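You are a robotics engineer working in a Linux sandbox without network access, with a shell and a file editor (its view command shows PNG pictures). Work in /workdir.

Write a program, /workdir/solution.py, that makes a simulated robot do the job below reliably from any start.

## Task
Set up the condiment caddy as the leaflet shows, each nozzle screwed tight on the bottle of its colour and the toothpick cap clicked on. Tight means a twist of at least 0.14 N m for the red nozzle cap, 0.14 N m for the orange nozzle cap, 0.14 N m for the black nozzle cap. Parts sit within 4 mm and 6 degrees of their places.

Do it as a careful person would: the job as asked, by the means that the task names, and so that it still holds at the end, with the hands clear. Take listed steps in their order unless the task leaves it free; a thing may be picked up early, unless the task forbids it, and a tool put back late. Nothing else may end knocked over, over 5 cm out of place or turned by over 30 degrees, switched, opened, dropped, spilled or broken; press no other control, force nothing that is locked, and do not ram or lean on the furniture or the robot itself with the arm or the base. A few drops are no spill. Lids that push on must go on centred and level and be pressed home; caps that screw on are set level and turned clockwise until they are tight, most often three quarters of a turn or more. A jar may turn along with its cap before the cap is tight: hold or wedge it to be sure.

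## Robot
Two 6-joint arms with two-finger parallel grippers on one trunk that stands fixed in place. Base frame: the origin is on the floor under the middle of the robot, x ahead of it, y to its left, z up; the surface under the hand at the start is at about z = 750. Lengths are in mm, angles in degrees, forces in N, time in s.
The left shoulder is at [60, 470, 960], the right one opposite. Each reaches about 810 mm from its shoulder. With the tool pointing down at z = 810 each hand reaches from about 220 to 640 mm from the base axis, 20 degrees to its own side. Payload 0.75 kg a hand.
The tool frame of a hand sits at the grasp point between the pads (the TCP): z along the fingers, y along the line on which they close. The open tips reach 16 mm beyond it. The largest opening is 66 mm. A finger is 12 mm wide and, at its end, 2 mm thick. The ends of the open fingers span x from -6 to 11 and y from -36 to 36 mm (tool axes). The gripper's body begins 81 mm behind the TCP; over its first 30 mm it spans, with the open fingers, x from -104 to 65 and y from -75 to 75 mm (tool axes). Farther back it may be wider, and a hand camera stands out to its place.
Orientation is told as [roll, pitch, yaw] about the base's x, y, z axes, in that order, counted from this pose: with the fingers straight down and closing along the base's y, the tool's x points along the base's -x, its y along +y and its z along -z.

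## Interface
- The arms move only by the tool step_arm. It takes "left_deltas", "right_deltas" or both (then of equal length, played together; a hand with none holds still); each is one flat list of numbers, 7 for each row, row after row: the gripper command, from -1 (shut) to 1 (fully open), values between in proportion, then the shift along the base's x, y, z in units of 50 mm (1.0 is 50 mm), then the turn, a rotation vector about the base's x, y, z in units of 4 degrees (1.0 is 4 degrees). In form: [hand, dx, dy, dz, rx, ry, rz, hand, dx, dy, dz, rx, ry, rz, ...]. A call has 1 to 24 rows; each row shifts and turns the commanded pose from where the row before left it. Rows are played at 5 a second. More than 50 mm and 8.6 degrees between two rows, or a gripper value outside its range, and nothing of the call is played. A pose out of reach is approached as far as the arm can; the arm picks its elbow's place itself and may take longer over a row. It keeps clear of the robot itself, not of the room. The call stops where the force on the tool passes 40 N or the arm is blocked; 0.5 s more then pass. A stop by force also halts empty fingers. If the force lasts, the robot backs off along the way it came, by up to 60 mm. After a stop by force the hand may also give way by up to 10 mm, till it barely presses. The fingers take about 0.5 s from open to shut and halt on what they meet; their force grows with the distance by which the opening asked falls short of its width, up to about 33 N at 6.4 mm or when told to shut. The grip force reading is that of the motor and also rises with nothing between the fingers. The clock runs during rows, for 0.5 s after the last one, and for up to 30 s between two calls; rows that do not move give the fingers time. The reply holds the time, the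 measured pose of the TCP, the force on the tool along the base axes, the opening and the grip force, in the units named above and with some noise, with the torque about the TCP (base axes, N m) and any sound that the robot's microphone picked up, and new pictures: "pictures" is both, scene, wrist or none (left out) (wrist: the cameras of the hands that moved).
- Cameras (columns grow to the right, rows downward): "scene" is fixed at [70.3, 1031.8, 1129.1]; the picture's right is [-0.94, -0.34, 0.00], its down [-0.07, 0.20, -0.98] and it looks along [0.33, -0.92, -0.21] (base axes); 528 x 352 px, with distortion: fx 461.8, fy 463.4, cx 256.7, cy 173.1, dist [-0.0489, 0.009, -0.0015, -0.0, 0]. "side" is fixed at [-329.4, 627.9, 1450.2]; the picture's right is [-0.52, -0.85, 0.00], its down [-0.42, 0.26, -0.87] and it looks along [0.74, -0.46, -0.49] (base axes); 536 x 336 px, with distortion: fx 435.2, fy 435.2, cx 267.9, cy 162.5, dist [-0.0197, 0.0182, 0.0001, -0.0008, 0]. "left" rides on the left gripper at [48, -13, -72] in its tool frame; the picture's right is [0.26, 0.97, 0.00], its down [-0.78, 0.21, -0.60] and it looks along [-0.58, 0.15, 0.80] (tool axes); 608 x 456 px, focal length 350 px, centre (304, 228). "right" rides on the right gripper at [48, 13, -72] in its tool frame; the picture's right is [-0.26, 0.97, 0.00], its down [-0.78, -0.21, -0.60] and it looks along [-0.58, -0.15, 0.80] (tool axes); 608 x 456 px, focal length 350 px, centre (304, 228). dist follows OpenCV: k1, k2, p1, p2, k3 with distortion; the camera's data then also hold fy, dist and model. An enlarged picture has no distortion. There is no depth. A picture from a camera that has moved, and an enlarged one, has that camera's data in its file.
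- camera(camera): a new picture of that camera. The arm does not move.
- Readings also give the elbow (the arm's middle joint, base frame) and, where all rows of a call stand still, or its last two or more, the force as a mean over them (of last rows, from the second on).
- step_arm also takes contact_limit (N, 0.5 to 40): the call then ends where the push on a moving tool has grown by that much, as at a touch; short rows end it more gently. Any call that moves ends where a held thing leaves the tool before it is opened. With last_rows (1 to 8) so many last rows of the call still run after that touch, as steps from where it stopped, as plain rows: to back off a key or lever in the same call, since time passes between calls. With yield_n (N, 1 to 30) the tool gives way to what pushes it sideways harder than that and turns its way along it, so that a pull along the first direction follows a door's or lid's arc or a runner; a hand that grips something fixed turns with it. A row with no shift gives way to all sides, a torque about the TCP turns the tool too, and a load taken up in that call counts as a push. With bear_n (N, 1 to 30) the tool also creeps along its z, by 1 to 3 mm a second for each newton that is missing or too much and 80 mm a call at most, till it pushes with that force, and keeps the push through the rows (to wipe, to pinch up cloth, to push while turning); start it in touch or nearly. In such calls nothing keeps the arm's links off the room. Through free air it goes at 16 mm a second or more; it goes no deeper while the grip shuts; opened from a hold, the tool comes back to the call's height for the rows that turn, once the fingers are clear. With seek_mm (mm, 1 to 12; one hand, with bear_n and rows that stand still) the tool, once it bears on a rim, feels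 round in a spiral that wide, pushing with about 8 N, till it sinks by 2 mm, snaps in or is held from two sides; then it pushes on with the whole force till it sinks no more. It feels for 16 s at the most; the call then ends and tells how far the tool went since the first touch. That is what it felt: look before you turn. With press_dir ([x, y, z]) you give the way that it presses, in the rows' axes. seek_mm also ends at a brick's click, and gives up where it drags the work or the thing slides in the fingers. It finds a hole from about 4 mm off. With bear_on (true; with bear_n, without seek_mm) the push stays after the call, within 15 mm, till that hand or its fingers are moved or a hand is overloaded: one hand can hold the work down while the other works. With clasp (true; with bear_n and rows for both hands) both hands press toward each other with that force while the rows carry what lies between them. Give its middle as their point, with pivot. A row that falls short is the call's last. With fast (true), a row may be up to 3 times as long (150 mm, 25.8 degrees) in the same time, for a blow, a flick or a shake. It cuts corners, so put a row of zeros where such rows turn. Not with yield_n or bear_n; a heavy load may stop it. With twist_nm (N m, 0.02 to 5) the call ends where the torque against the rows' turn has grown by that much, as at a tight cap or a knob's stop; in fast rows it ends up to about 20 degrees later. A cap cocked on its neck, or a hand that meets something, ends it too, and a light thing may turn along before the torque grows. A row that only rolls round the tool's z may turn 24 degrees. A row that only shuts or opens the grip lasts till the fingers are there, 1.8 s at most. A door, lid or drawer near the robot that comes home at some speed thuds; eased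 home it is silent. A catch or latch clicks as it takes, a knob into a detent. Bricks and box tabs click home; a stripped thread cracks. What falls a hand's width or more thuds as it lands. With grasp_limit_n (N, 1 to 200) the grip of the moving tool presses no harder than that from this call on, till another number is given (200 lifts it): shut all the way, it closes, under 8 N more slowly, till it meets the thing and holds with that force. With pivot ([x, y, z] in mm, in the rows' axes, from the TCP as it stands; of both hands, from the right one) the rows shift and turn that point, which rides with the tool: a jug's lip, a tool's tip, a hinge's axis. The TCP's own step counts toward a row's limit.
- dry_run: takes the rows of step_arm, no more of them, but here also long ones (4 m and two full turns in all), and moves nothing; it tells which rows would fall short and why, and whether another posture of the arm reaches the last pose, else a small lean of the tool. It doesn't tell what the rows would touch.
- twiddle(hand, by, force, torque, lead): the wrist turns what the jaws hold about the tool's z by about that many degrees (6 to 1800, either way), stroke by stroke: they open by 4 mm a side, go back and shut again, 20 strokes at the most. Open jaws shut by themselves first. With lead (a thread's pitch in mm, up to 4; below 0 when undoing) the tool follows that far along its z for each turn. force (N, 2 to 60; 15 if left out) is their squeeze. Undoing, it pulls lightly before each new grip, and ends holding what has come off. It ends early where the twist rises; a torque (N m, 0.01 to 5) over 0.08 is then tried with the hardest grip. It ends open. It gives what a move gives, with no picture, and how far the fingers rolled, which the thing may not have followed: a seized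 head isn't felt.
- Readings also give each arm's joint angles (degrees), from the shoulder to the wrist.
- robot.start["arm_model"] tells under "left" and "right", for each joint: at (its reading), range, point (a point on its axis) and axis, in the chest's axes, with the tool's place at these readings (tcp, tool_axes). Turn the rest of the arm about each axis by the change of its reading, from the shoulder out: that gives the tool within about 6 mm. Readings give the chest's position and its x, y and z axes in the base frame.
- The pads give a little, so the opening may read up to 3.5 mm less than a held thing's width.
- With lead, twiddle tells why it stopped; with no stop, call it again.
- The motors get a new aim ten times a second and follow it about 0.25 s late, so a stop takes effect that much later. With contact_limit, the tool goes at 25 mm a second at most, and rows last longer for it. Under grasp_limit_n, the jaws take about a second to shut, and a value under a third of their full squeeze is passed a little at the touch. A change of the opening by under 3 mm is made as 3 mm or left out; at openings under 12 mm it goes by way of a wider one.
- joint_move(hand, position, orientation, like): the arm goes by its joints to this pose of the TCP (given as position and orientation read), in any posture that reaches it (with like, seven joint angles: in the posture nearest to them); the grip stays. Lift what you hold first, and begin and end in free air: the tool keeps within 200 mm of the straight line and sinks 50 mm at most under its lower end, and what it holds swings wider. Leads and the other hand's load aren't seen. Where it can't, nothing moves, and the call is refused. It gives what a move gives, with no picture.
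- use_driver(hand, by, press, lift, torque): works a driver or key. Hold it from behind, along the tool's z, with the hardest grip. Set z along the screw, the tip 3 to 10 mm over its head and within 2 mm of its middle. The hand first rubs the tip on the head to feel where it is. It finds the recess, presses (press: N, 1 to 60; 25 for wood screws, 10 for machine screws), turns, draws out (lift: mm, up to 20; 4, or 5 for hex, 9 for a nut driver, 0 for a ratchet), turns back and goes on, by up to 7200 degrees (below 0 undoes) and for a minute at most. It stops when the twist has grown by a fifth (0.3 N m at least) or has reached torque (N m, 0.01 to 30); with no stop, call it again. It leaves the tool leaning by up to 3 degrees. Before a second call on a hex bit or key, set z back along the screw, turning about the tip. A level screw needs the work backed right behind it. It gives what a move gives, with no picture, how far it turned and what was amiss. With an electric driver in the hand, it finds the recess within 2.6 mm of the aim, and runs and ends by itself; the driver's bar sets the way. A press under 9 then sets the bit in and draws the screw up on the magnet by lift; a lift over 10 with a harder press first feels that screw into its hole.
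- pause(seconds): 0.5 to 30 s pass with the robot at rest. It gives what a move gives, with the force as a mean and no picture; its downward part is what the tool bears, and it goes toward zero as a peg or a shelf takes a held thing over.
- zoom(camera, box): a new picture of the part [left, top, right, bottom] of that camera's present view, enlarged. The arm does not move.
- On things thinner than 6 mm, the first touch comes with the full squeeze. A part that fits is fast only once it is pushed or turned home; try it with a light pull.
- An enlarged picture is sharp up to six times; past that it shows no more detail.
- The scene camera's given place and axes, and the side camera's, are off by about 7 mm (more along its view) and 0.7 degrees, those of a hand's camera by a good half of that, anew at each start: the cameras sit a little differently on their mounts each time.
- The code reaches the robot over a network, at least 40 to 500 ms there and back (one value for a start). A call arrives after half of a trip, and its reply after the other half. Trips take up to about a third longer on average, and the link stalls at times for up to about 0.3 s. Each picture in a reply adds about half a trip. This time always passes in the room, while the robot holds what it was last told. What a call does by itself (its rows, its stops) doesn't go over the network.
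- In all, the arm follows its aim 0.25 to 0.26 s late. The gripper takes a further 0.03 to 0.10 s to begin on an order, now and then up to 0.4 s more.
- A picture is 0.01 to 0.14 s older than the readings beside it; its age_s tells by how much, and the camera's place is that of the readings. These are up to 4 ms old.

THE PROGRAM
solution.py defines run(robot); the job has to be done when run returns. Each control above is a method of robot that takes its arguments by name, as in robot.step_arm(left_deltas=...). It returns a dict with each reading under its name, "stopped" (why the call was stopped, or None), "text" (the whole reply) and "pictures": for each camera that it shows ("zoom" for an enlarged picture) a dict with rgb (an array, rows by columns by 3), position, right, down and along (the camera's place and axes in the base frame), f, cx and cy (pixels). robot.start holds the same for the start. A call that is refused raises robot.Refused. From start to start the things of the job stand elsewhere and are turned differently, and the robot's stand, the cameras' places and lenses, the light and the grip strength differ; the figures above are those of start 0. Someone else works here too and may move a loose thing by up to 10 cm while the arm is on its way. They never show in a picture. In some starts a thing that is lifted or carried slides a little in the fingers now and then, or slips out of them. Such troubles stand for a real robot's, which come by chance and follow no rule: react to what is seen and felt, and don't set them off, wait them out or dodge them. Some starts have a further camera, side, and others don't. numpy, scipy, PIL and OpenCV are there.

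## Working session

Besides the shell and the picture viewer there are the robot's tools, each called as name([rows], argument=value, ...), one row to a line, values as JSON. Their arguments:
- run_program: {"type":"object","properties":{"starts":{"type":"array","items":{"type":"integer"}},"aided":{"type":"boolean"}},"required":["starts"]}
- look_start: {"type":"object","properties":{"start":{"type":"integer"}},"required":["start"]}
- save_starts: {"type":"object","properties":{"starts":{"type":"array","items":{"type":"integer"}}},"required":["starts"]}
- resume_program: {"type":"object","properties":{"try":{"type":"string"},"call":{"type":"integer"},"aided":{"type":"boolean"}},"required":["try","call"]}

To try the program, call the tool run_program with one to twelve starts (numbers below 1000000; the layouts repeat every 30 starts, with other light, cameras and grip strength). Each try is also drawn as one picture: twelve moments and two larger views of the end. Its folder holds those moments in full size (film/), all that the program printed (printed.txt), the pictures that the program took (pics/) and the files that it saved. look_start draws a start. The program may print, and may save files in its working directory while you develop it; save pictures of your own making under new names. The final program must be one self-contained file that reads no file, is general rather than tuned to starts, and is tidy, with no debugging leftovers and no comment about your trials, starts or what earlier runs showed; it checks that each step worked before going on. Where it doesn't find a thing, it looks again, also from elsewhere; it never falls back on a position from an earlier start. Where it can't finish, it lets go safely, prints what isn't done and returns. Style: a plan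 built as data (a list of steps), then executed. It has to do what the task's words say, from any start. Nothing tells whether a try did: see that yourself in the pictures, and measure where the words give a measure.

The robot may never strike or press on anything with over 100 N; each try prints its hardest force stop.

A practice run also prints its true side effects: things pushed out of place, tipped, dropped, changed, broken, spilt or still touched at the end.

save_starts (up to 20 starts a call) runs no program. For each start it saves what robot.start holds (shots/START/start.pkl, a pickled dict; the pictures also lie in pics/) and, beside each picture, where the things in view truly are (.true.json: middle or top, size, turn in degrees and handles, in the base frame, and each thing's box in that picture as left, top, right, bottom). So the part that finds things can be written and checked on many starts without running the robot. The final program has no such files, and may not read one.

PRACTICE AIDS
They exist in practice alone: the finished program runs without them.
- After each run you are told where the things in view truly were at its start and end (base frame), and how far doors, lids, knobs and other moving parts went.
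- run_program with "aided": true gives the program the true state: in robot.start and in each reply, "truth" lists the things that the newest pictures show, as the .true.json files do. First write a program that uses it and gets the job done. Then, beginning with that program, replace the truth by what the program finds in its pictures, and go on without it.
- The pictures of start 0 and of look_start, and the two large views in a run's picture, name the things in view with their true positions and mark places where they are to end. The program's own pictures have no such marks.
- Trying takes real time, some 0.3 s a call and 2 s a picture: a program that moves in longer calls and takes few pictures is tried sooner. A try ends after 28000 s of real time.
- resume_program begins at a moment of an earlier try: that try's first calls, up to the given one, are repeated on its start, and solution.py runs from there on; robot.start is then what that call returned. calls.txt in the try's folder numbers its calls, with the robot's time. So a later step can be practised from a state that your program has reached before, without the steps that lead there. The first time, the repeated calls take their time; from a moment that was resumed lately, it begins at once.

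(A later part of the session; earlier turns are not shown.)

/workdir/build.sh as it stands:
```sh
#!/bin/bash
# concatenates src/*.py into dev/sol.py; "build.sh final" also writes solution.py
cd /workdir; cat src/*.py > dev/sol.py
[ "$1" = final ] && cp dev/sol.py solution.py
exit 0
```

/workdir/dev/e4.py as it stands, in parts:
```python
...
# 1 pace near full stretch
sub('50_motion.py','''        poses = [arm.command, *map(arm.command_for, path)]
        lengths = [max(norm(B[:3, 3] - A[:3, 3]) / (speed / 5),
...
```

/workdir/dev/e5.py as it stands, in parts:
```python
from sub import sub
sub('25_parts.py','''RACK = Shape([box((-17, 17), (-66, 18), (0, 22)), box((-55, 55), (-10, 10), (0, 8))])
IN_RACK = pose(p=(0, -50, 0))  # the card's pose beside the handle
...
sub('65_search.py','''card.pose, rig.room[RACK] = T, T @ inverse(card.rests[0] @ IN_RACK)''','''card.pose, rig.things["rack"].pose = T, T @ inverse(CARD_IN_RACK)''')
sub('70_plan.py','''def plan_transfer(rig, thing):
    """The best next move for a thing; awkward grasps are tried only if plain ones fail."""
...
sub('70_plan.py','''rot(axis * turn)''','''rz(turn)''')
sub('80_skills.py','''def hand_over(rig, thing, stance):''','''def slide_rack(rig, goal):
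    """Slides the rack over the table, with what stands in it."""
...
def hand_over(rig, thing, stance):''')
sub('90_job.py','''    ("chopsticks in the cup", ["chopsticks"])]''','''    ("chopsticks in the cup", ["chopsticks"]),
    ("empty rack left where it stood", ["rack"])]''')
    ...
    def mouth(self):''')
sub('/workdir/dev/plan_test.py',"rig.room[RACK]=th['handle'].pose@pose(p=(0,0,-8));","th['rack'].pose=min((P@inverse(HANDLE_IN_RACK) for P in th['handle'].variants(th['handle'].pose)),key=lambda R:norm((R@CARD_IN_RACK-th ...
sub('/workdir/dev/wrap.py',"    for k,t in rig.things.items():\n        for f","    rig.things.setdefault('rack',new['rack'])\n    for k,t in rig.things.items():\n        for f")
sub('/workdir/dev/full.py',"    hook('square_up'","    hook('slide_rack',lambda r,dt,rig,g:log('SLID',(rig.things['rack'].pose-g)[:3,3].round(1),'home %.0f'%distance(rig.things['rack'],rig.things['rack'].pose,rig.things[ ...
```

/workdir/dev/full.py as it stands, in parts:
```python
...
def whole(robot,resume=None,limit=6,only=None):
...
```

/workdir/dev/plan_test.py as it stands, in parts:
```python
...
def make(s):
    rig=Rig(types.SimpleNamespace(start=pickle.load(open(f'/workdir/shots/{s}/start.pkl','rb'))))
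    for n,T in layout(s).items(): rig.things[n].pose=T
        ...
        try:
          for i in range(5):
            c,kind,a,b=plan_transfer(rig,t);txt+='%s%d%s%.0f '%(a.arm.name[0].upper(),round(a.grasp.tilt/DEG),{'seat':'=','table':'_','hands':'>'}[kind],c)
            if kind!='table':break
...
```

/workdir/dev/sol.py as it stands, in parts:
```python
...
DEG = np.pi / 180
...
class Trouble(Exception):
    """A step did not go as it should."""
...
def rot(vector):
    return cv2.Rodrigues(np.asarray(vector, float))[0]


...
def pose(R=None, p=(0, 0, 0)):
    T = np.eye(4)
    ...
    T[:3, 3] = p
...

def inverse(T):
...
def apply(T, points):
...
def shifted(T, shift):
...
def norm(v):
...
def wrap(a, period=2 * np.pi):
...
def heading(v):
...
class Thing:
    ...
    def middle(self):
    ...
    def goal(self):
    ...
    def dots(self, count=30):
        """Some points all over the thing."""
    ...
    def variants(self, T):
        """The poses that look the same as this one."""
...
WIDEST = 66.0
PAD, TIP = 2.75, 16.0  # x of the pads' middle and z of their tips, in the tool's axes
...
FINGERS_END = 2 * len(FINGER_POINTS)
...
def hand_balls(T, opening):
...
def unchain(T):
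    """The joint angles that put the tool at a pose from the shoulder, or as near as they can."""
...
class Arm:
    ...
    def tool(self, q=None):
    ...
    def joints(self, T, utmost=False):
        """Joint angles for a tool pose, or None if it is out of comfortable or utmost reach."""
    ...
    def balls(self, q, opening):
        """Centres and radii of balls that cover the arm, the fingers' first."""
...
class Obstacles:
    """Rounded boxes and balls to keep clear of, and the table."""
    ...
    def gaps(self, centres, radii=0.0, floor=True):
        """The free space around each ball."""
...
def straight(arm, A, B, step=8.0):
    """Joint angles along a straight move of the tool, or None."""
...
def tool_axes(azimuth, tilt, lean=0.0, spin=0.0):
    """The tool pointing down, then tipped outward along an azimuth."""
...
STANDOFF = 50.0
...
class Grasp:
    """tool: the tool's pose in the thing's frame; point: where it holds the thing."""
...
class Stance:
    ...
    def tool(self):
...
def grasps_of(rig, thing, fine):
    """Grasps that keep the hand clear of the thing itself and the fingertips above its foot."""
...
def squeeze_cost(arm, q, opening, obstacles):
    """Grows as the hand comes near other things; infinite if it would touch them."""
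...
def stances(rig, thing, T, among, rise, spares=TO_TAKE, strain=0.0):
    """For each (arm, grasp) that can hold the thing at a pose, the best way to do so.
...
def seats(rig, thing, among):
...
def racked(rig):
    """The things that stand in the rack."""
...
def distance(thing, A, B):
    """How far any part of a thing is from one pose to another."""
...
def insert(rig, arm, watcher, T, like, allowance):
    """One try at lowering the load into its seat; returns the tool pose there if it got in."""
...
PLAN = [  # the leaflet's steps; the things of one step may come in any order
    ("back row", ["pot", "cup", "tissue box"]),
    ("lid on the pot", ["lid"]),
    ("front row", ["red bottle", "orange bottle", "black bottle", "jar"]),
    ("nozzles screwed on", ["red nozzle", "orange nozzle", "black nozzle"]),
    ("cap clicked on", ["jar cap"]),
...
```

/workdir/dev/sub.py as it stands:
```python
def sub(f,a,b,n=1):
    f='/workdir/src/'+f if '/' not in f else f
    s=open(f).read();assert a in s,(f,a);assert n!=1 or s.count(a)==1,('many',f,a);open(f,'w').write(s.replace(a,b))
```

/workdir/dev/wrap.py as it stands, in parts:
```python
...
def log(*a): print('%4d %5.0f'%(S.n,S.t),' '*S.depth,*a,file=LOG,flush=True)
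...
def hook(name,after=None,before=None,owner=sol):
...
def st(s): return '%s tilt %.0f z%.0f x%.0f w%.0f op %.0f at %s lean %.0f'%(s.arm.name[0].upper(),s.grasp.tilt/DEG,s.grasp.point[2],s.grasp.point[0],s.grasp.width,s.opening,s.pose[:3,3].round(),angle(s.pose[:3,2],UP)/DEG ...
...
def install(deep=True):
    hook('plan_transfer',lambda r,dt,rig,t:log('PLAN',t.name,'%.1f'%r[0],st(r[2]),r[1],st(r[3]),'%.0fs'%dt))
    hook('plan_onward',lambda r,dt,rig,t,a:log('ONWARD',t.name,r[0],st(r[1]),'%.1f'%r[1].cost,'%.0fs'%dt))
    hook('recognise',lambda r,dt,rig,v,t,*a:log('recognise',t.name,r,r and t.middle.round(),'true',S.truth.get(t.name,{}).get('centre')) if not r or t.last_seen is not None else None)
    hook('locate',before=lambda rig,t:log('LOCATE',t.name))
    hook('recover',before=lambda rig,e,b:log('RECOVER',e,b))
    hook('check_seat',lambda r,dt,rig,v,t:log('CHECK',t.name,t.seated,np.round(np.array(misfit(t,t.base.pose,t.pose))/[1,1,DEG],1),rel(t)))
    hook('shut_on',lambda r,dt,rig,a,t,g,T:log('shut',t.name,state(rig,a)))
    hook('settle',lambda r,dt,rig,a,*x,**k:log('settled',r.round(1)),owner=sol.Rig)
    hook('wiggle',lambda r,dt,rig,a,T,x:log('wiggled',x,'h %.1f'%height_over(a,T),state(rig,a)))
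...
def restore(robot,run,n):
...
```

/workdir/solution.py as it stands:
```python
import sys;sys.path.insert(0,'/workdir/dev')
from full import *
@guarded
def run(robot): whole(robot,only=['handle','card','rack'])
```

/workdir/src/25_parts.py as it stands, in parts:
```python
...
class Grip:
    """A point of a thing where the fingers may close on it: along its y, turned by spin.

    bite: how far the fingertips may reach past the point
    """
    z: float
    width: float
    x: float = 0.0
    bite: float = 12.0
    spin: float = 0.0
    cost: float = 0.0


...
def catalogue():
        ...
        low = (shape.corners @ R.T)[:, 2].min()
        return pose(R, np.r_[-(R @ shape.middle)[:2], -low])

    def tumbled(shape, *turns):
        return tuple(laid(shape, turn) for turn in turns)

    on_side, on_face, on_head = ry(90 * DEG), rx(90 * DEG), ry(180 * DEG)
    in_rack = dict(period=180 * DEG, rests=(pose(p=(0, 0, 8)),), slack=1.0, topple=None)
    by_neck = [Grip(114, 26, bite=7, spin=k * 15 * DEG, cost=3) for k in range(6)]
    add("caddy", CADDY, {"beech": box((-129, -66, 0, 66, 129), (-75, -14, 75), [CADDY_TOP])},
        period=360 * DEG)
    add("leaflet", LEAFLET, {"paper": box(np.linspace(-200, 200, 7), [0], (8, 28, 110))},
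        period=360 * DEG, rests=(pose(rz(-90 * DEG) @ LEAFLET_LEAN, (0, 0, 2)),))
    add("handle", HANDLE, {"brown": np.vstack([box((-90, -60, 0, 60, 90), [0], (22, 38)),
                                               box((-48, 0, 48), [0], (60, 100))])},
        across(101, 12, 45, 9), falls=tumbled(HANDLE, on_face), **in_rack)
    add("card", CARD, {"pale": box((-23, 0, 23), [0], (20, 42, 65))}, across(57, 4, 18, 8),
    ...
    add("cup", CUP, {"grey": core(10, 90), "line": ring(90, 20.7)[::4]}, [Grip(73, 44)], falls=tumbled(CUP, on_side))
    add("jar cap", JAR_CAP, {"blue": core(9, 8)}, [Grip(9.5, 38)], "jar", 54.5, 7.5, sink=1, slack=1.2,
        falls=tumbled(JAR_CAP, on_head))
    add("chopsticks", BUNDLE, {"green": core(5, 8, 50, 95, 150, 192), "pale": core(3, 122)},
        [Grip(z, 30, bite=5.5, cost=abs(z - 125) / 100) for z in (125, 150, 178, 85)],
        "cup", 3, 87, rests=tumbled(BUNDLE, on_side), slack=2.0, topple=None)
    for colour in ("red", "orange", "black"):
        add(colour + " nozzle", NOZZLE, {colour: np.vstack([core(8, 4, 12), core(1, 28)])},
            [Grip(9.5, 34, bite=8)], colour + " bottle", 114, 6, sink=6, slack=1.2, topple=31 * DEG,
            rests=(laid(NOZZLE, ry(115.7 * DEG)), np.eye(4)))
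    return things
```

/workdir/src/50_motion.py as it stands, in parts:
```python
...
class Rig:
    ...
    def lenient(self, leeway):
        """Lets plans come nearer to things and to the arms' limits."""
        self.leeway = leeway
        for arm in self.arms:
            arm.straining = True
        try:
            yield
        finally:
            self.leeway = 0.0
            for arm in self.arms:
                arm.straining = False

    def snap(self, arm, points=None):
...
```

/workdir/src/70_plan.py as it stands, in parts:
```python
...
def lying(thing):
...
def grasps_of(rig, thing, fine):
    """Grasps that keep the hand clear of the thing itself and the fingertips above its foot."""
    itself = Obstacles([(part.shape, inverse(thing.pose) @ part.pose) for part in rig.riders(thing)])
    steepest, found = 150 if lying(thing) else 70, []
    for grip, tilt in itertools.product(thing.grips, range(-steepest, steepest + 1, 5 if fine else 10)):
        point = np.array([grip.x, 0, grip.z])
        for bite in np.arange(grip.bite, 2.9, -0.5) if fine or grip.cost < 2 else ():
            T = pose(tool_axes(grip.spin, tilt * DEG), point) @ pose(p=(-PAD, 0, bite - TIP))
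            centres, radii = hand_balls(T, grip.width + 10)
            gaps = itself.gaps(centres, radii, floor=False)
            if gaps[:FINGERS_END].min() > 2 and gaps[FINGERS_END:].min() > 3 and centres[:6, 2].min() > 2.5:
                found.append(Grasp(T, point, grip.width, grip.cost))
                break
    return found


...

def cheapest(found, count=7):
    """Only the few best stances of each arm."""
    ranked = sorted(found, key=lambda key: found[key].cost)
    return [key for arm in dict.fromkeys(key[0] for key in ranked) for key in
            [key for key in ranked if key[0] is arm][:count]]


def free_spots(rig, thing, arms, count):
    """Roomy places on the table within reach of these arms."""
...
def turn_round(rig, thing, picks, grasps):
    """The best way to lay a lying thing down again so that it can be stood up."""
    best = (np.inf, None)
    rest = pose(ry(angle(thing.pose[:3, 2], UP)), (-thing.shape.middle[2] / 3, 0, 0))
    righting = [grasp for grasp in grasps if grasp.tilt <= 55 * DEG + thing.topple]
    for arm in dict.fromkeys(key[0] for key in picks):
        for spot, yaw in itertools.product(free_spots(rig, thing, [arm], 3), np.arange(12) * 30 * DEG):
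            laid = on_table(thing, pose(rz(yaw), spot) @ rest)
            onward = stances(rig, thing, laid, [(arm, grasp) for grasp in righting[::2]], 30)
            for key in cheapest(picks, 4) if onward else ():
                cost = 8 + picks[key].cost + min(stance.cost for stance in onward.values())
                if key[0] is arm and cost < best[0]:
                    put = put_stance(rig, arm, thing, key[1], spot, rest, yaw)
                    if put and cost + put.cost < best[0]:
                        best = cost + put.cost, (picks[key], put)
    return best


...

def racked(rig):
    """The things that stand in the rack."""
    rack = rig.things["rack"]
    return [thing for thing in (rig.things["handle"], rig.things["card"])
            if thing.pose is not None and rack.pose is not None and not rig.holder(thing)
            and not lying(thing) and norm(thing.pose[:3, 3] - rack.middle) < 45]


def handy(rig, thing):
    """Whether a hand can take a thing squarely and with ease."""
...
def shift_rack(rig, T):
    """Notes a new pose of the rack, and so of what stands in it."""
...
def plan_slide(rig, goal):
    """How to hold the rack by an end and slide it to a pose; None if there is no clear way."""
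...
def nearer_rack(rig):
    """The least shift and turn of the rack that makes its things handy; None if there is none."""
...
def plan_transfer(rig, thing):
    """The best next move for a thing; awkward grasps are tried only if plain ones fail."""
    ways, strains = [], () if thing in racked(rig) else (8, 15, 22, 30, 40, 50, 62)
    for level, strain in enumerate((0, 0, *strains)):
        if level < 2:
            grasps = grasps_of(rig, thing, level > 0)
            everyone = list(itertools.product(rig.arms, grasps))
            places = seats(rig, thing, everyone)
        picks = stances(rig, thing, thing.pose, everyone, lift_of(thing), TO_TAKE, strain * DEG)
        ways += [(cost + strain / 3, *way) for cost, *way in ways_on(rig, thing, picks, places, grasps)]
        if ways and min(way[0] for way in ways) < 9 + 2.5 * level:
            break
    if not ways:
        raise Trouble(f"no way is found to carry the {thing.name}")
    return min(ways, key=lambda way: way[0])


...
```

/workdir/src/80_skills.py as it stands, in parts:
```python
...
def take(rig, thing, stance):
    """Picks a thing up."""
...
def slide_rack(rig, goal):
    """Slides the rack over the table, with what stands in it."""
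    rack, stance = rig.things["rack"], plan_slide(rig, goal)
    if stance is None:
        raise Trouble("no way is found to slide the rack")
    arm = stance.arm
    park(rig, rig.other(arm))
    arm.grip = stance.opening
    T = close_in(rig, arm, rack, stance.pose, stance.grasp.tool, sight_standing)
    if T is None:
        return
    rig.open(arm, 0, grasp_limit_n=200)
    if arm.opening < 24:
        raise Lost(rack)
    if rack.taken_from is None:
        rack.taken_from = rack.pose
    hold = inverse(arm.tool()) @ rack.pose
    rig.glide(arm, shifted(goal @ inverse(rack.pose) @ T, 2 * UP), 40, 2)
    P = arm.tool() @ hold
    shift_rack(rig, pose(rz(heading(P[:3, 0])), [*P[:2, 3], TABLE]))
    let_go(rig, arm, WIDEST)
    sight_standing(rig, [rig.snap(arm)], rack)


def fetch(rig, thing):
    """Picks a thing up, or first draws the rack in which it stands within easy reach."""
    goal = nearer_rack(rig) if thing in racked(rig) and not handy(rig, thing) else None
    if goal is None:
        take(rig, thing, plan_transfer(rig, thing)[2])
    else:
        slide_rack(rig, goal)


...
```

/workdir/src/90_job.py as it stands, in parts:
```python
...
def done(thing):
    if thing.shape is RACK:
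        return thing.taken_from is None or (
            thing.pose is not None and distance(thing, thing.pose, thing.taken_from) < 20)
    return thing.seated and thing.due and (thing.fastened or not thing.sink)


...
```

```bash
cd /workdir/dev; export OMP_NUM_THREADS=1; cat > t1.py <<'E'
import os;os.chdir('/tmp')
import sys;sys.path.insert(0,'/workdir/dev')
from wrap import *
import types
rig=restore(types.SimpleNamespace(start={},Refused=None),'031_start7',211);rack=rig.things['rack'];goal=rack.taken_from
parts = [rack, *racked(rig)];print([p.name for p in parts])
obstacles = rig.obstacles(but=parts)
skin = np.vstack([apply(inverse(rack.pose) @ part.pose, part.shape.skin) for part in parts])
ends = [Grasp(pose(tool_axes(0, tilt * DEG), point) @ pose(p=(-PAD, 0, -TIP)), point, 40)
        for tilt in range(-60, 61, 5) for x in (-64, 21)
        for point in [np.array([x, 0, 3.5 + 6 * abs(np.sin(tilt * DEG))])]]
for stance in stances(rig, rack, rack.pose, itertools.product(rig.arms, ends), 0).values():
    arm, T = stance.arm, goal @ stance.grasp.tool
    path = straight(arm, stance.tool, T, 20)
    print(st(stance),bool(path),bool(straight(arm, T, shifted(T, -STANDOFF * T[:3, 2]))),end=' ')
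    if path:
        swept = np.vstack([apply(arm.tool(q) @ inverse(stance.grasp.tool), skin) for q in path])
        print(max(squeeze_cost(arm, q, WIDEST, obstacles) for q in path),obstacles.gaps(swept, floor=False).min(),end='')
    print()
for n,t in rig.things.items():
    if t.pose is not None:
        g=Obstacles([(t.shape,t.pose)]).gaps(apply(goal,skin),floor=False).min()
        if g<40: print(n,g)
print({k:Obstacles([(k,v)]).gaps(apply(goal,skin),floor=False).min() for k,v in rig.room.items()})
E
python3 t1.py
```

```text
['rack']
rack -4.926379514124879
{<sol.Shape object at 0x7ff56c942390>: np.float64(99.0), <sol.Shape object at 0x7ff56c942bd0>: np.float64(99.0), <sol.Shape object at 0x7ff56c9d4a10>: np.float64(99.0)}
```

```bash
cd /workdir/dev; export OMP_NUM_THREADS=1; cat >> t1.py <<'E'
arm=rig.arms[0]
for g in ends:
    T=rack.pose@g.tool;l=arm.from_foot@T;d=norm(l[:3,3]-HAND*l[:3,2])
    if d<610: print(round(g.tilt/DEG),g.point[0],d.round(),(unchain(l)/DEG).round(),(lambda q:q is not None and squeeze_cost(arm,q,54,obstacles))(arm.joints(T,True)))
print(rig.things['red nozzle'].middle, rack.pose.round(2))
E
python3 t1.py
```

```text
['rack']
rack -4.926379514124879
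{<sol.Shape object at 0x7f368f56a390>: np.float64(99.0), <sol.Shape object at 0x7f368f56abd0>: np.float64(99.0), <sol.Shape object at 0x7f368f5f4a10>: np.float64(99.0)}
15 -64.0 605.0 [-32.  76.  17.  12.  78. -51.] False
20 -64.0 594.0 [-33.  67.  34.  17.  66. -56.] 1.9508446413345215
25 -64.0 583.0 [-35.  64.  43.  23.  59. -61.] inf
30 -64.0 573.0 [-36.  62.  49.  30.  54. -68.] inf
35 -64.0 563.0 [-37.  60.  54.  38.  50. -75.] inf
40 -64.0 555.0 [-39.  59.  58.  46.  48. -83.] inf
40 21.0 607.0 [-32.  82.  11.  33.  62. -59.] False
45 -64.0 549.0 [-40.  59.  61.  55.  46. -92.] inf
45 21.0 599.0 [-33.  75.  28.  43.  53. -70.] False
50 -64.0 543.0 [ -41.   59.   64.   64.   46. -101.] inf
50 21.0 592.0 [-34.  73.  36.  53.  49. -79.] False
55 -64.0 539.0 [ -42.   60.   66.   73.   48. -109.] inf
55 21.0 587.0 [-35.  72.  40.  62.  47. -89.] False
60 -64.0 536.0 [ -43.   61.   67.   80.   50. -116.] inf
60 21.0 583.0 [-36.  72.  43.  72.  47. -98.] False
[571.42 285.5  762.24] [[  0.95  -0.3    0.   685.78]
 [  0.3    0.95   0.   184.76]
 [  0.     0.     1.   750.  ]
 [  0.     0.     0.     1.  ]]
```

```bash
cd /workdir/dev; export OMP_NUM_THREADS=1; python3 - <<'E'
from sub import sub
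sub('25_parts.py','''    """A point of a thing where the fingers may close on it: along its y, turned by spin.
''','''    """A point of a thing where the fingers may close on it: along its y, turned by a rotation vector.
''')
sub('25_parts.py','    spin: float = 0.0\n','    turn: tuple = (0, 0, 0)\n')
sub('25_parts.py','spin=k * 15 * DEG, cost=3','turn=(0, 0, k * 15 * DEG), cost=3')
sub('25_parts.py','''            [Grip(9.5, 34, bite=8)], colour + " bottle", 114, 6, sink=6, slack=1.2, topple=31 * DEG,
''','''            [Grip(9.5, 34, bite=8), Grip(8.5, 17, -13, 4, turn=(90 * DEG, 0, 0), cost=6)],
            colour + " bottle", 114, 6, sink=6, slack=1.2, topple=31 * DEG,
''')
sub('70_plan.py','T = pose(tool_axes(grip.spin, tilt * DEG), point)','T = pose(rot(grip.turn) @ tool_axes(0, tilt * DEG), point)')
sub('50_motion.py','''        self.leeway = leeway
        for arm in self.arms:
            arm.straining = True
        try:
            yield
        finally:
            self.leeway = 0.0
            for arm in self.arms:
                arm.straining = False
''','''        before, self.leeway = self.leeway, max(leeway, self.leeway)
        for arm in self.arms:
            arm.straining = True
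        try:
            yield
        finally:
            self.leeway = before
            for arm in self.arms:
                arm.straining = before > 0
''')
sub('70_plan.py','''def racked(rig):''','''def insist(plan, rig, subject):
    """Plans with the usual margins or, failing that, with smaller ones."""
    for leeway in (0, 1.5, 3):
        with rig.lenient(leeway) if leeway else contextlib.nullcontext():
            found = plan(rig, subject)
        if found:
            return found
    return None


def racked(rig):''')
sub('70_plan.py','''    if not ways:
        raise Trouble(f"no way is found to carry the {thing.name}")
    return min(ways, key=lambda way: way[0])
''','''    return min(ways, key=lambda way: way[0], default=None)
''')
sub('80_skills.py','rack, stance = rig.things["rack"], plan_slide(rig, goal)','rack, stance = rig.things["rack"], insist(plan_slide, rig, goal)')
sub('80_skills.py','''    if goal is None:
        take(rig, thing, plan_transfer(rig, thing)[2])
    else:
        slide_rack(rig, goal)
''','''    if goal is not None:
        return slide_rack(rig, goal)
    way = insist(plan_transfer, rig, thing)
    if way is None:
        raise Trouble(f"no way is found to carry the {thing.name}")
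    take(rig, thing, way[2])
''')
sub('/workdir/dev/wrap.py',"hook('plan_transfer',lambda r,dt,rig,t:log(","hook('plan_transfer',lambda r,dt,rig,t:log('NO PLAN',t.name,'%.0fs'%dt) if r is None else log(")
sub('/workdir/dev/plan_test.py',"c,kind,a,b=plan_transfer(rig,t);txt+='%s%d%s%.0f '%(a.arm.name[0].upper(),round(a.grasp.tilt/DEG),","r=insist(plan_transfer,rig,t)\n            if r is None: raise Trouble('no way is found to carry')\n            c,kind,a,b=r;txt+='%s%d%s%s%.0f '%(a.arm.name[0].upper(),round(a.grasp.tilt/DEG),'c'*(a.grasp.width==17),")
sub('/workdir/dev/plan_test.py',"        try:\n          for i in range(5):","        try:\n          if t in racked(rig) and not handy(rig,t):\n            g=nearer_rack(rig);txt+='slide ' if g is not None else 'NOSLIDE '\n            if g is not None: shift_rack(rig,g)\n          for i in range(5):")
E
../build.sh; python3 plan_test.py 0 12 13 & python3 plan_test.py 16 15; wait
```

```text
0 14s rN:L80=3 @R10/120/1 |oN:L70=4 @R0/120/1 |kN:FAIL(to ca) |handle:L60>6 |card:L40>5 
12 12s kB:L30_4 R30=1 |oB:L0_5 R30=2 |rN:L70=3 @R0/120/1 |kN:L60=4 @R30/120/2 |oN:L70=4 @R5/120/1 |jar cap:R50=5 |handle:L50>6 
16 39s oB:L0_3 R30=1 |rB:L20_3 R30=1 |kN:L80=3 @R35/100/2 |oN:L70=3 @R20/120/2 |rN:L70_9 FAIL(to ca) |handle:slide L30=3 
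13 13s tis:R0_4 R40=1 |jar:R50=4 |kB:L0_3 R40=1 |oB:L10_3 R20=0 |rB:L10_2 R10=0 |kN:L90_8 R40=1 @R40/60/3 |oN:R70=3 @R30/100/2 |rN:L80_5 R10=0 @R10/120/1 |jar cap:R10_5 L50=3 |handle:L40>6 |card:L30>5 
15 25s tis:R30_4 L20=1 |kN:L120_13 L80=3 @R35/100/2 |oN:L70=3 @R15/120/2 |rN:L80=3 @R0/120/1 |jar cap:R50=6 |chop:L60=4 
```

```bash
cd /workdir/dev; export OMP_NUM_THREADS=1; cat > t1.py <<'E'
from plan_test import *
def prep(s,upto):
    rig=make(s);th=rig.things
    for n,t in th.items():
        if t.grips and n not in upto: t.pose=shifted(t.goal,-t.sink*UP);t.seated=True;t.on_base=t.seat
    return rig
rig=prep(0,['black nozzle','jar cap','handle','card','chopsticks']);t=rig.things['black nozzle']
print(t.middle,t.pose[:3,2].round(2),[(norm((t.middle-a.shoulder)[:2]).round(),round(heading(t.middle-a.shoulder)/DEG)) for a in rig.arms])
for n,o in rig.things.items():
    g=Obstacles([(o.shape,o.pose)]).gaps(t.dots(),floor=False).min()
    if g<98: print(n,round(g),o.middle.round())
gs=grasps_of(rig,t,True);coin=[g for g in gs if g.width==17];print(len(gs),[(round(g.tilt/DEG),g.tool[:3,2].round(1)) for g in coin])
obst=rig.obstacles(but=[t])
for arm in rig.arms:
  for g in coin:
    for P in t.variants(t.pose):
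        T=P@g.tool;q=arm.joints(T,True)
        if q is not None and T[2,2]<0.05:
            c,r=arm.balls(q,26);gp=obst.gaps(c,r,floor=False);h=c[:,2]-r-TABLE
            print(arm.name,g.tool[:3,2].round(1),T[:3,2].round(2),arm.joints(T) is not None,gp[:FINGERS_END].min().round(1),gp[FINGERS_END:].min().round(1),h[:FINGERS_END].min().round(1),h[FINGERS_END:].min().round(1))
rig=prep(16,['red nozzle','jar cap','handle','card','chopsticks']);t=rig.things['red nozzle']
print(t.middle,t.goal[:3,3],[(norm((t.goal[:3,3]-a.shoulder)[:2]).round()) for a in rig.arms])
gs=grasps_of(rig,t,True);pl=seats(rig,t,itertools.product(rig.arms,gs))
print([(k[0].name[0],round(k[1].tilt/DEG),round(v.cost,1)) for k,v in pl.items()])
E
python3 t1.py | head -60
```

```text
[670. -49. 762.] [ 0.81 -0.39 -0.44] [(np.float64(801.0), -40), (np.float64(741.0), 35)]
caddy 68 [ 494. -158.  767.]
leaflet 56 [ 797. -313.  882.]
handle 83 [678. 144. 813.]
pot 80 [540. -67. 784.]
lid 87 [540. -67. 817.]
black nozzle -2 [670. -49. 762.]
61 []
[503. 278. 762.] [ 507. -160.  872.] [np.float64(772.0), np.float64(544.0)]
[('r', 90, np.float64(3.1)), ('r', 85, np.float64(2.8)), ('r', 80, np.float64(2.4)), ('r', 75, np.float64(2.1)), ('r', 70, np.float64(1.9)), ('r', 65, np.float64(1.7)), ('r', 60, np.float64(1.5)), ('r', 55, np.float64(1.3)), ('r', 50, np.float64(1.1)), ('r', 45, np.float64(0.9)), ('r', 40, np.float64(0.8)), ('r', 35, np.float64(0.7)), ('r', 30, np.float64(0.6)), ('r', 25, np.float64(0.4)), ('r', 20, np.float64(0.4)), ('r', 15, np.float64(0.3)), ('r', 10, np.float64(0.3)), ('r', 5, np.float64(0.2)), ('r', 0, np.float64(0.1)), ('r', 5, np.float64(0.1)), ('r', 10, np.float64(0.1)), ('r', 15, np.float64(0.2)), ('r', 20, np.float64(0.2)), ('r', 25, np.float64(0.3)), ('r', 30, np.float64(0.4)),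 ('r', 35, np.float64(0.6)), ('r', 40, np.float64(0.8)), ('r', 45, np.float64(1.0)), ('r', 50, np.float64(1.2)), ('r', 55, np.float64(1.4)), ('r', 60, np.float64(1.6)), ('r', 65, np.float64(1.8)), ('r', 70, np.float64(2.0)), ('r', 75, np.float64(2.2)), ('r', 80, np.float64(2.5)), ('r', 85, np.float64(2.7)), ('r', 90, np.float64(3.0))]
```

```bash
cd /workdir/dev; export OMP_NUM_THREADS=1; python3 - <<'E'
from sub import sub
sub('70_plan.py','''            if gaps[:FINGERS_END].min() > 2 and gaps[FINGERS_END:].min() > 3 and centres[:6, 2].min() > 2.5:
''','''            above = centres[:6, 2].min() > 2.5 or any(grip.turn[:2])
            if above and gaps[:FINGERS_END].min() > 2 and gaps[FINGERS_END:].min() > 3:
''')
E
../build.sh; cat >> t1.py <<'E'
print('table',rig.table)
for n in ('caddy','jar cap','chopsticks','handle','leaflet'): print(n,rig.things[n].middle.round(),round(heading(rig.things[n].pose[:3,2 if n=='chopsticks' else 0])/DEG))
t.pose=pose(p=(450,250,750))
L,R=rig.arms
for sp in free_spots(rig,t,[L,R],8):
    print(sp,[ (a.name[0],round(norm((sp-a.shoulder)[:2])),sorted((round(v.cost,1),round(k[1].tilt/DEG)) for k,v in stances(rig,t,pose(p=sp),[(a,g) for g in gs],30).items())[:1]) for a in (L,R)])
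E
python3 t1.py | cut -c1-200 | head -70
```

```text
[670. -49. 762.] [ 0.81 -0.39 -0.44] [(np.float64(801.0), -40), (np.float64(741.0), 35)]
caddy 68 [ 494. -158.  767.]
leaflet 56 [ 797. -313.  882.]
handle 83 [678. 144. 813.]
pot 80 [540. -67. 784.]
lid 87 [540. -67. 817.]
black nozzle -2 [670. -49. 762.]
61 []
[503. 278. 762.] [ 507. -160.  872.] [np.float64(772.0), np.float64(544.0)]
[('r', 90, np.float64(3.1)), ('r', 85, np.float64(2.8)), ('r', 80, np.float64(2.4)), ('r', 75, np.float64(2.1)), ('r', 70, np.float64(1.9)), ('r', 65, np.float64(1.7)), ('r', 60, np.float64(1.5)), ('r
table (array([ 218., -556.]), array([918., 448.]))
caddy [463. -61. 767.] 90
jar cap [ 310. -175.  757.] 84
chopsticks [310.   0. 763.] 87
handle [688. 301. 813.] -93
leaflet [ 773. -216.  882.] -90
[282. 204. 750.] [('l', 346, [(np.float64(0.0), 0)]), ('r', 710, [(np.float64(1.2), 40)])]
[330. 204. 750.] [('l', 379, [(np.float64(0.0), 0)]), ('r', 726, [(np.float64(1.6), 45)])]
[386. 180. 750.] [('l', 436, [(np.float64(0.0), 0)]), ('r', 727, [(np.float64(3.3), 45)])]
[434. 172. 750.] [('l', 478, [(np.float64(0.0), 0)]), ('r', 743, [])]
[306. 244. 750.] [('l', 334, [(np.float64(0.0), 0)]), ('r', 755, [])]
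[370. 228. 750.] [('l', 393, [(np.float64(0.0), 0)]), ('r', 764, [])]
[258. 164. 750.] [('l', 364, [(np.float64(0.0), 0)]), ('r', 664, [(np.float64(1.0), 35)])]
[482. 172. 750.] [('l', 517, [(np.float64(0.0), 0)]), ('r', 768, [])]
```

View /workdir/shots/16/pics/000_scene.png

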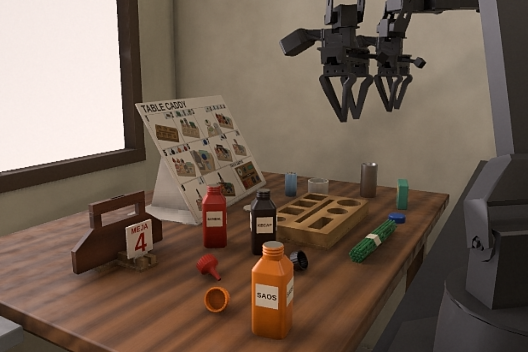

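```bash
cd /workdir/dev; export OMP_NUM_THREADS=1; python3 - <<'E'
from sub import sub
sub('25_parts.py','Grip(8.5, 17, -13, 4,','Grip(9.5, 18, -13, 4,')
sub('70_plan.py','''def cheapest(found, count=7):
    """Only the few best stances of each arm."""
    ranked = sorted(found, key=lambda key: found[key].cost)
    return [key for arm in dict.fromkeys(key[0] for key in ranked) for key in
            [key for key in ranked if key[0] is arm][:count]]
''','''def cheapest(found, count=2):
    """Only the few best stances of each arm at each tilt."""
    groups = {}
    for arm, grasp in sorted(found, key=lambda key: found[key].cost):
        groups.setdefault((arm, round(grasp.tilt / (14 * DEG))), []).append((arm, grasp))
    return [key for group in groups.values() for key in group[:count]]
''')
sub('70_plan.py','cheapest(picks, 4)','cheapest(picks, 1)')
sub('/workdir/dev/plan_test.py','a.grasp.width==17','a.grasp.width==18')
E
../build.sh; python3 plan_test.py 0 12 13 1 & python3 plan_test.py 16 15 7; wait
```

```text
16 14s oB:L0_3 R30=1 |rB:L20_3 R30=1 |kN:L80=3 @R35/100/2 |oN:L70=3 @R20/120/2 |rN:L70_6 R40=2 @R0/120/1 |handle:slide L30=3 
0 17s rN:L80=3 @R10/120/1 |oN:L70=4 @R0/120/1 |kN:FAIL(to ca) |handle:L60>6 |card:L40>5 
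12 13s kB:L30_4 R30=1 |oB:L0_5 R30=2 |rN:L70=3 @R0/120/1 |kN:L60=4 @R30/120/2 |oN:L70=4 @R5/120/1 |jar cap:R50=5 |handle:L50>6 
13 21s tis:R0_4 R40=1 |jar:R50=4 |kB:L0_3 R40=1 |oB:L10_3 R20=0 |rB:L10_2 R10=0 |kN:L85=5 @R40/60/3 |oN:R70=3 @R30/100/2 |rN:L80_5 R10=0 @R10/120/1 |jar cap:R10_5 L50=3 |handle:L40>6 |card:L30>5 
15 39s tis:R30_4 L20=1 |kN:L120_13 L70=3 @R35/100/2 |oN:L70=3 @R15/120/2 |rN:L80=3 @R0/120/1 |jar cap:R50=6 |chop:L60=4 
7 25s oB:L0_3 R20=0 |kB:L30_4 R10=0 |rN:L115_13 L80=3 @R35/80/2 |oN:L90_9 R20=0 @R30/120/2 |kN:L70_4 R10=0 @R10/120/1 |handle:slide L50>6 |card:L30>5 |chop:R90=7 
1 30s rN:L80=6 @L10/120/1 |oN:R70=3 @R10/120/1 |kN:L70=3 @R0/120/1 |handle:L20>5 |chop:R90=5 
```

```bash
cd /workdir/dev; export OMP_NUM_THREADS=1; sed -i 's/g.width==17/g.width==18/' t1.py; sed -i '/^rig=prep(16/,$d' t1.py; cat >> t1.py <<'E'
itself = Obstacles([(t.shape, np.eye(4))])
for tilt in (60,90,120):
  for bite in (4,3):
    grip=t.grips[1];point=np.array([grip.x,0,grip.z])
    T = pose(rot(grip.turn) @ tool_axes(0, tilt * DEG), point) @ pose(p=(-PAD, 0, bite - TIP))
    c,r=hand_balls(T,grip.width+10);g=itself.gaps(c,r,floor=False);print(tilt,bite,T[:3,2].round(1),g[:FINGERS_END].min(),c[g[:FINGERS_END].argmin()],g[FINGERS_END:].min())
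print(NOZZLE.blocks.round(1))
E
python3 t1.py | cut -c1-200 | head -70
```

```text
[670. -49. 762.] [ 0.81 -0.39 -0.44] [(np.float64(801.0), -40), (np.float64(741.0), 35)]
caddy 68 [ 494. -158.  767.]
leaflet 56 [ 797. -313.  882.]
handle 83 [678. 144. 813.]
pot 80 [540. -67. 784.]
lid 87 [540. -67. 817.]
black nozzle -2 [670. -49. 762.]
76 [(90, array([ 0.8,  0.6, -0. ])), (90, array([ 0.9,  0.5, -0. ])), (90, array([ 0.9,  0.4, -0. ])), (90, array([ 0.9,  0.3, -0. ])), (90, array([ 1. ,  0.3, -0. ])), (90, array([ 1. ,  0.2, -0. ]))
60 4 [ 0.9  0.5 -0. ] 1.8722663596995934 [-6.51 -3.24 23.5 ] 55.0
60 3 [ 0.9  0.5 -0. ] 2.8705815094716147 [-7.38 -3.74 23.5 ] 55.0
90 4 [ 1.  0. -0.] 3.1000000000000014 [-9.   -6.05 23.5 ] 55.0
90 3 [ 1.  0. -0.] 3.1000000000000014 [-10.    0.   23.5] 55.0
120 4 [ 0.9 -0.5  0. ] 1.8722663596995934 [-6.51  3.24 23.5 ] 55.0
120 3 [ 0.9 -0.5  0. ] 2.8705815094716183 [-7.38  3.74 23.5 ] 55.0
[[ 0.   0.   7.3 17.1 17.1  7.3 17.1]
 [ 0.   0.  16.  17.1 17.1  1.5 17.1]
 [ 0.   0.  19.  11.2 11.2  1.4 11.2]
 [ 0.   0.  32.2  5.4  5.4 11.8  5.4]]
```

```bash
cd /workdir/dev; export OMP_NUM_THREADS=1; cat > t1.py <<'E'
from plan_test import *
for filled in ([],['pot','cup','tissue box','lid'],['pot','cup','tissue box','lid','jar','red bottle','orange bottle','black bottle']):
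    rig=make(0);th=rig.things
    for n in filled: t=th[n];t.pose=t.goal;t.seated=True;t.on_base=t.seat
    t=th['black nozzle'];obst=rig.obstacles(but=[t]);arm=rig.arms[1];p=apply(t.pose,[0,0,8]);p[2]=TABLE+9
    print(filled,p.round())
    for az in (15,25,35,45,55):
        o=[]
        for tilt in range(40,76,5):
            T=pose(tool_axes(az*DEG,tilt*DEG),p)@pose(p=(-PAD,0,4-TIP));q=arm.joints(T,True)
            if q is None: o.append('      -     ');continue
            c,r=arm.balls(q,60);gp=obst.gaps(c,r,floor=False);h=c[:,2]-r-TABLE
            o.append('%s%3.0f,%3.0f,%3.0f'%(' ' if arm.joints(T) is not None else '*',gp.min(),h[:FINGERS_END].min(),h[FINGERS_END:].min()))
        print(az,'|'.join(o))
for n,t in make(0).things.items(): print(n,t.middle[:2].round(),end='; ')
E
python3 t1.py | cut -c1-700 | head -70
```

```text
[] [659. -43. 759.]
15       -     |      -     |      -     |      -     |      -     |      -     |      -     |      -     
25       -     |      -     |*-16,  2, 18|*-24,  2, 10|      -     |*-31,  2, -8|*-26,  2,-17|      -     
35       -     |      -     | -16,  2, 18|      -     |      -     |      -     |      -     |      -     
45       -     |      -     |*-11,  2, 18|      -     |      -     |*-24,  2, -8| -21,  2,-17|      -     
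55       -     |      -     |      -     |      -     |* -9,  2,  1|      -     |      -     |      -     
['pot', 'cup', 'tissue box', 'lid'] [659. -43. 759.]
15       -     |      -     |      -     |      -     |      -     |      -     |      -     |      -     
25       -     |      -     |*-24,  2, 18|*-24,  2, 10|      -     |*-35,  2, -8|*-39,  2,-17|      -     
35       -     |      -     | -17,  2, 18|      -     |      -     |      -     |      -     |      -     
45       -     |      -     |*-17,  2, 18|      -     |      -     |*-51,  2, -8| -48,  2,-17|      -     
55       -     |      -     |      -     |      -     |*-24,  2,  1|      -     |      -     |      -     
['pot', 'cup', 'tissue box', 'lid', 'jar', 'red bottle', 'orange bottle', 'black bottle'] [659. -43. 759.]
15       -     |      -     |      -     |      -     |      -     |      -     |      -     |      -     
25       -     |      -     |*-24,  2, 18|*-24,  2, 10|      -     |*-35,  2, -8|*-39,  2,-17|      -     
35       -     |      -     | -17,  2, 18|      -     |      -     |      -     |      -     |      -     
45       -     |      -     |*-17,  2, 18|      -     |      -     |*-51,  2, -8| -48,  2,-17|      -     
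55       -     |      -     |      -     |      -     |*-24,  2,  1|      -     |      -     |      -     
caddy [ 494. -158.]; leaflet [ 797. -313.]; handle [678. 144.]; card [629. 131.]; rack [657. 138.]; red bottle [446. 116.]; orange bottle [521. 311.]; black bottle [368. 102.]; tissue box [ 396. -423.]; jar [ 440. -491.]; pot [ 287. -357.]; lid [ 327. -227.]; cup [ 507. -337.]; jar cap [ 507. -522.]; chopsticks [312. -74.]; red nozzle [346. 182.]; orange nozzle [369. 243.]; black nozzle [670. -49.]; 
```

View /workdir/shots/0/pics/000_scene.png

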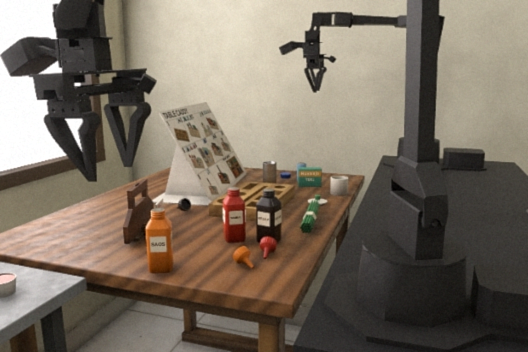

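```bash
cd /workdir/dev; export OMP_NUM_THREADS=1; cat > t1.py <<'E'
from plan_test import *
rig=make(0);th=rig.things
t=th['black nozzle'];arm=rig.arms[1]
print(th['caddy'].pose.round(2)[:2],apply(t.pose,[[0,0,0],[0,0,44]]).round())
for z in (9,20):
  p=apply(t.pose,[0,0,8]);p[2]=TABLE+z
  for az,tilt in((35,42),(35,45),(35,48),(35,50),(45,50),(50,52)):
    T=pose(tool_axes(az*DEG,tilt*DEG),p)@pose(p=(-PAD,0,4-TIP));l=arm.from_foot@T;q=unchain(l)
    c,r=arm.balls(q,50);o=[]
    for n,x in th.items():
        if x is not t:
            g=Obstacles([(x.shape,x.pose)]).gaps(c,r,floor=False)
            if g.min()<10: o.append((n,round(g.min()),apply(inverse(T),c[g.argmin()]).round(),r[g.argmin()]))
    print(z,az,tilt,round(norm(l[:3,3]-HAND*l[:3,2])),(q/DEG).round(),o)
E
python3 t1.py | cut -c1-300 | head -70; grep -l . /workdir/runs/*_start0/log.txt; grep -h "black nozzle" /workdir/runs/*_start0/log.txt | head -5
```

```text
[[  -0.02    1.      0.    494.  ]
 [  -1.     -0.02    0.   -158.  ]] [[652. -40. 772.]
 [688. -58. 752.]]
9 35 42 597 [36. 73. 31. -1. 34.  1.] [('caddy', -2, array([ 48.,  13., -80.]), np.float64(15.0))]
9 35 45 589 [36. 70. 38. -1. 27.  1.] [('caddy', -7, array([ 48.,  13., -80.]), np.float64(15.0))]
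9 35 48 582 [36. 69. 43. -1. 20.  2.] [('caddy', -12, array([ 48.,  13., -80.]), np.float64(15.0))]
9 35 50 578 [36. 68. 46. -2. 16.  2.] [('caddy', -16, array([ 48.,  13., -80.]), np.float64(15.0))]
9 45 50 581 [ 33.  69.  44.  28.  20. -35.] [('caddy', -11, array([ 48.,  13., -80.]), np.float64(15.0))]
9 50 52 581 [ 31.  69.  44.  43.  21. -53.] [('caddy', -8, array([  48.,   10., -100.]), np.float64(16.0))]
20 35 42 596 [36. 72. 32. -1. 35.  1.] [('caddy', 9, array([ 48.,  13., -80.]), np.float64(15.0))]
20 35 45 588 [36. 69. 39. -1. 27.  1.] [('caddy', 4, array([ 48.,  13., -80.]), np.float64(15.0))]
20 35 48 581 [36. 67. 44. -1. 21.  2.] [('caddy', -1, array([ 48.,  13., -80.]), np.float64(15.0))]
20 35 50 577 [36. 66. 47. -2. 17.  2.] [('caddy', -5, array([ 48.,  13., -80.]), np.float64(15.0))]
20 45 50 580 [ 33.  67.  45.  27.  21. -34.] [('caddy', -4, array([ 48.,  13., -80.]), np.float64(15.0))]
20 50 52 579 [ 31.  68.  45.  42.  22. -52.] [('caddy', -3, array([ 48.,  13., -80.]), np.float64(15.0))]
/workdir/runs/019_start0/log.txt
/workdir/runs/021_start0/log.txt
/workdir/runs/023_start0/log.txt
/workdir/runs/024_start0/log.txt
```

```bash
cd /workdir/dev; export OMP_NUM_THREADS=1; python3 - <<'E'
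from sub import sub
sub('25_parts.py','along its y, turned by a rotation vector.','along its y, turned by spin.')
sub('25_parts.py','    turn: tuple = (0, 0, 0)\n','    spin: float = 0.0\n')
sub('25_parts.py','turn=(0, 0, k * 15 * DEG), cost=3','spin=k * 15 * DEG, cost=3')
sub('25_parts.py','''            [Grip(9.5, 34, bite=8), Grip(9.5, 18, -13, 4, turn=(90 * DEG, 0, 0), cost=6)],
            colour + " bottle", 114, 6, sink=6, slack=1.2, topple=31 * DEG,
''','''            [Grip(9.5, 34, bite=8)], colour + " bottle", 114, 6, sink=6, slack=1.2, topple=31 * DEG,
''')
sub('70_plan.py','T = pose(rot(grip.turn) @ tool_axes(0, tilt * DEG), point)','T = pose(tool_axes(grip.spin, tilt * DEG), point)')
sub('70_plan.py','''            above = centres[:6, 2].min() > 2.5 or any(grip.turn[:2])
            if above and gaps[:FINGERS_END].min() > 2 and gaps[FINGERS_END:].min() > 3:
''','''            if gaps[:FINGERS_END].min() > 2 and gaps[FINGERS_END:].min() > 3 and centres[:6, 2].min() > 2.5:
''')
sub('70_plan.py','steepest, found = 150 if lying(thing) else 70, []','steepest, found = 170 if lying(thing) else 70, []')
sub('90_job.py','''            thing.pose is not None and distance(thing, thing.pose, thing.taken_from) < 20)''','''            thing.pose is not None and distance(thing, thing.pose, thing.taken_from) < 25)''')
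E
../build.sh; cd ..; cat > solution.py <<'E'
import sys;sys.path.insert(0,'/workdir/dev')
from full import *
@guarded
def run(robot): whole(robot,limit=8)
E
```

```text
(no output)
```

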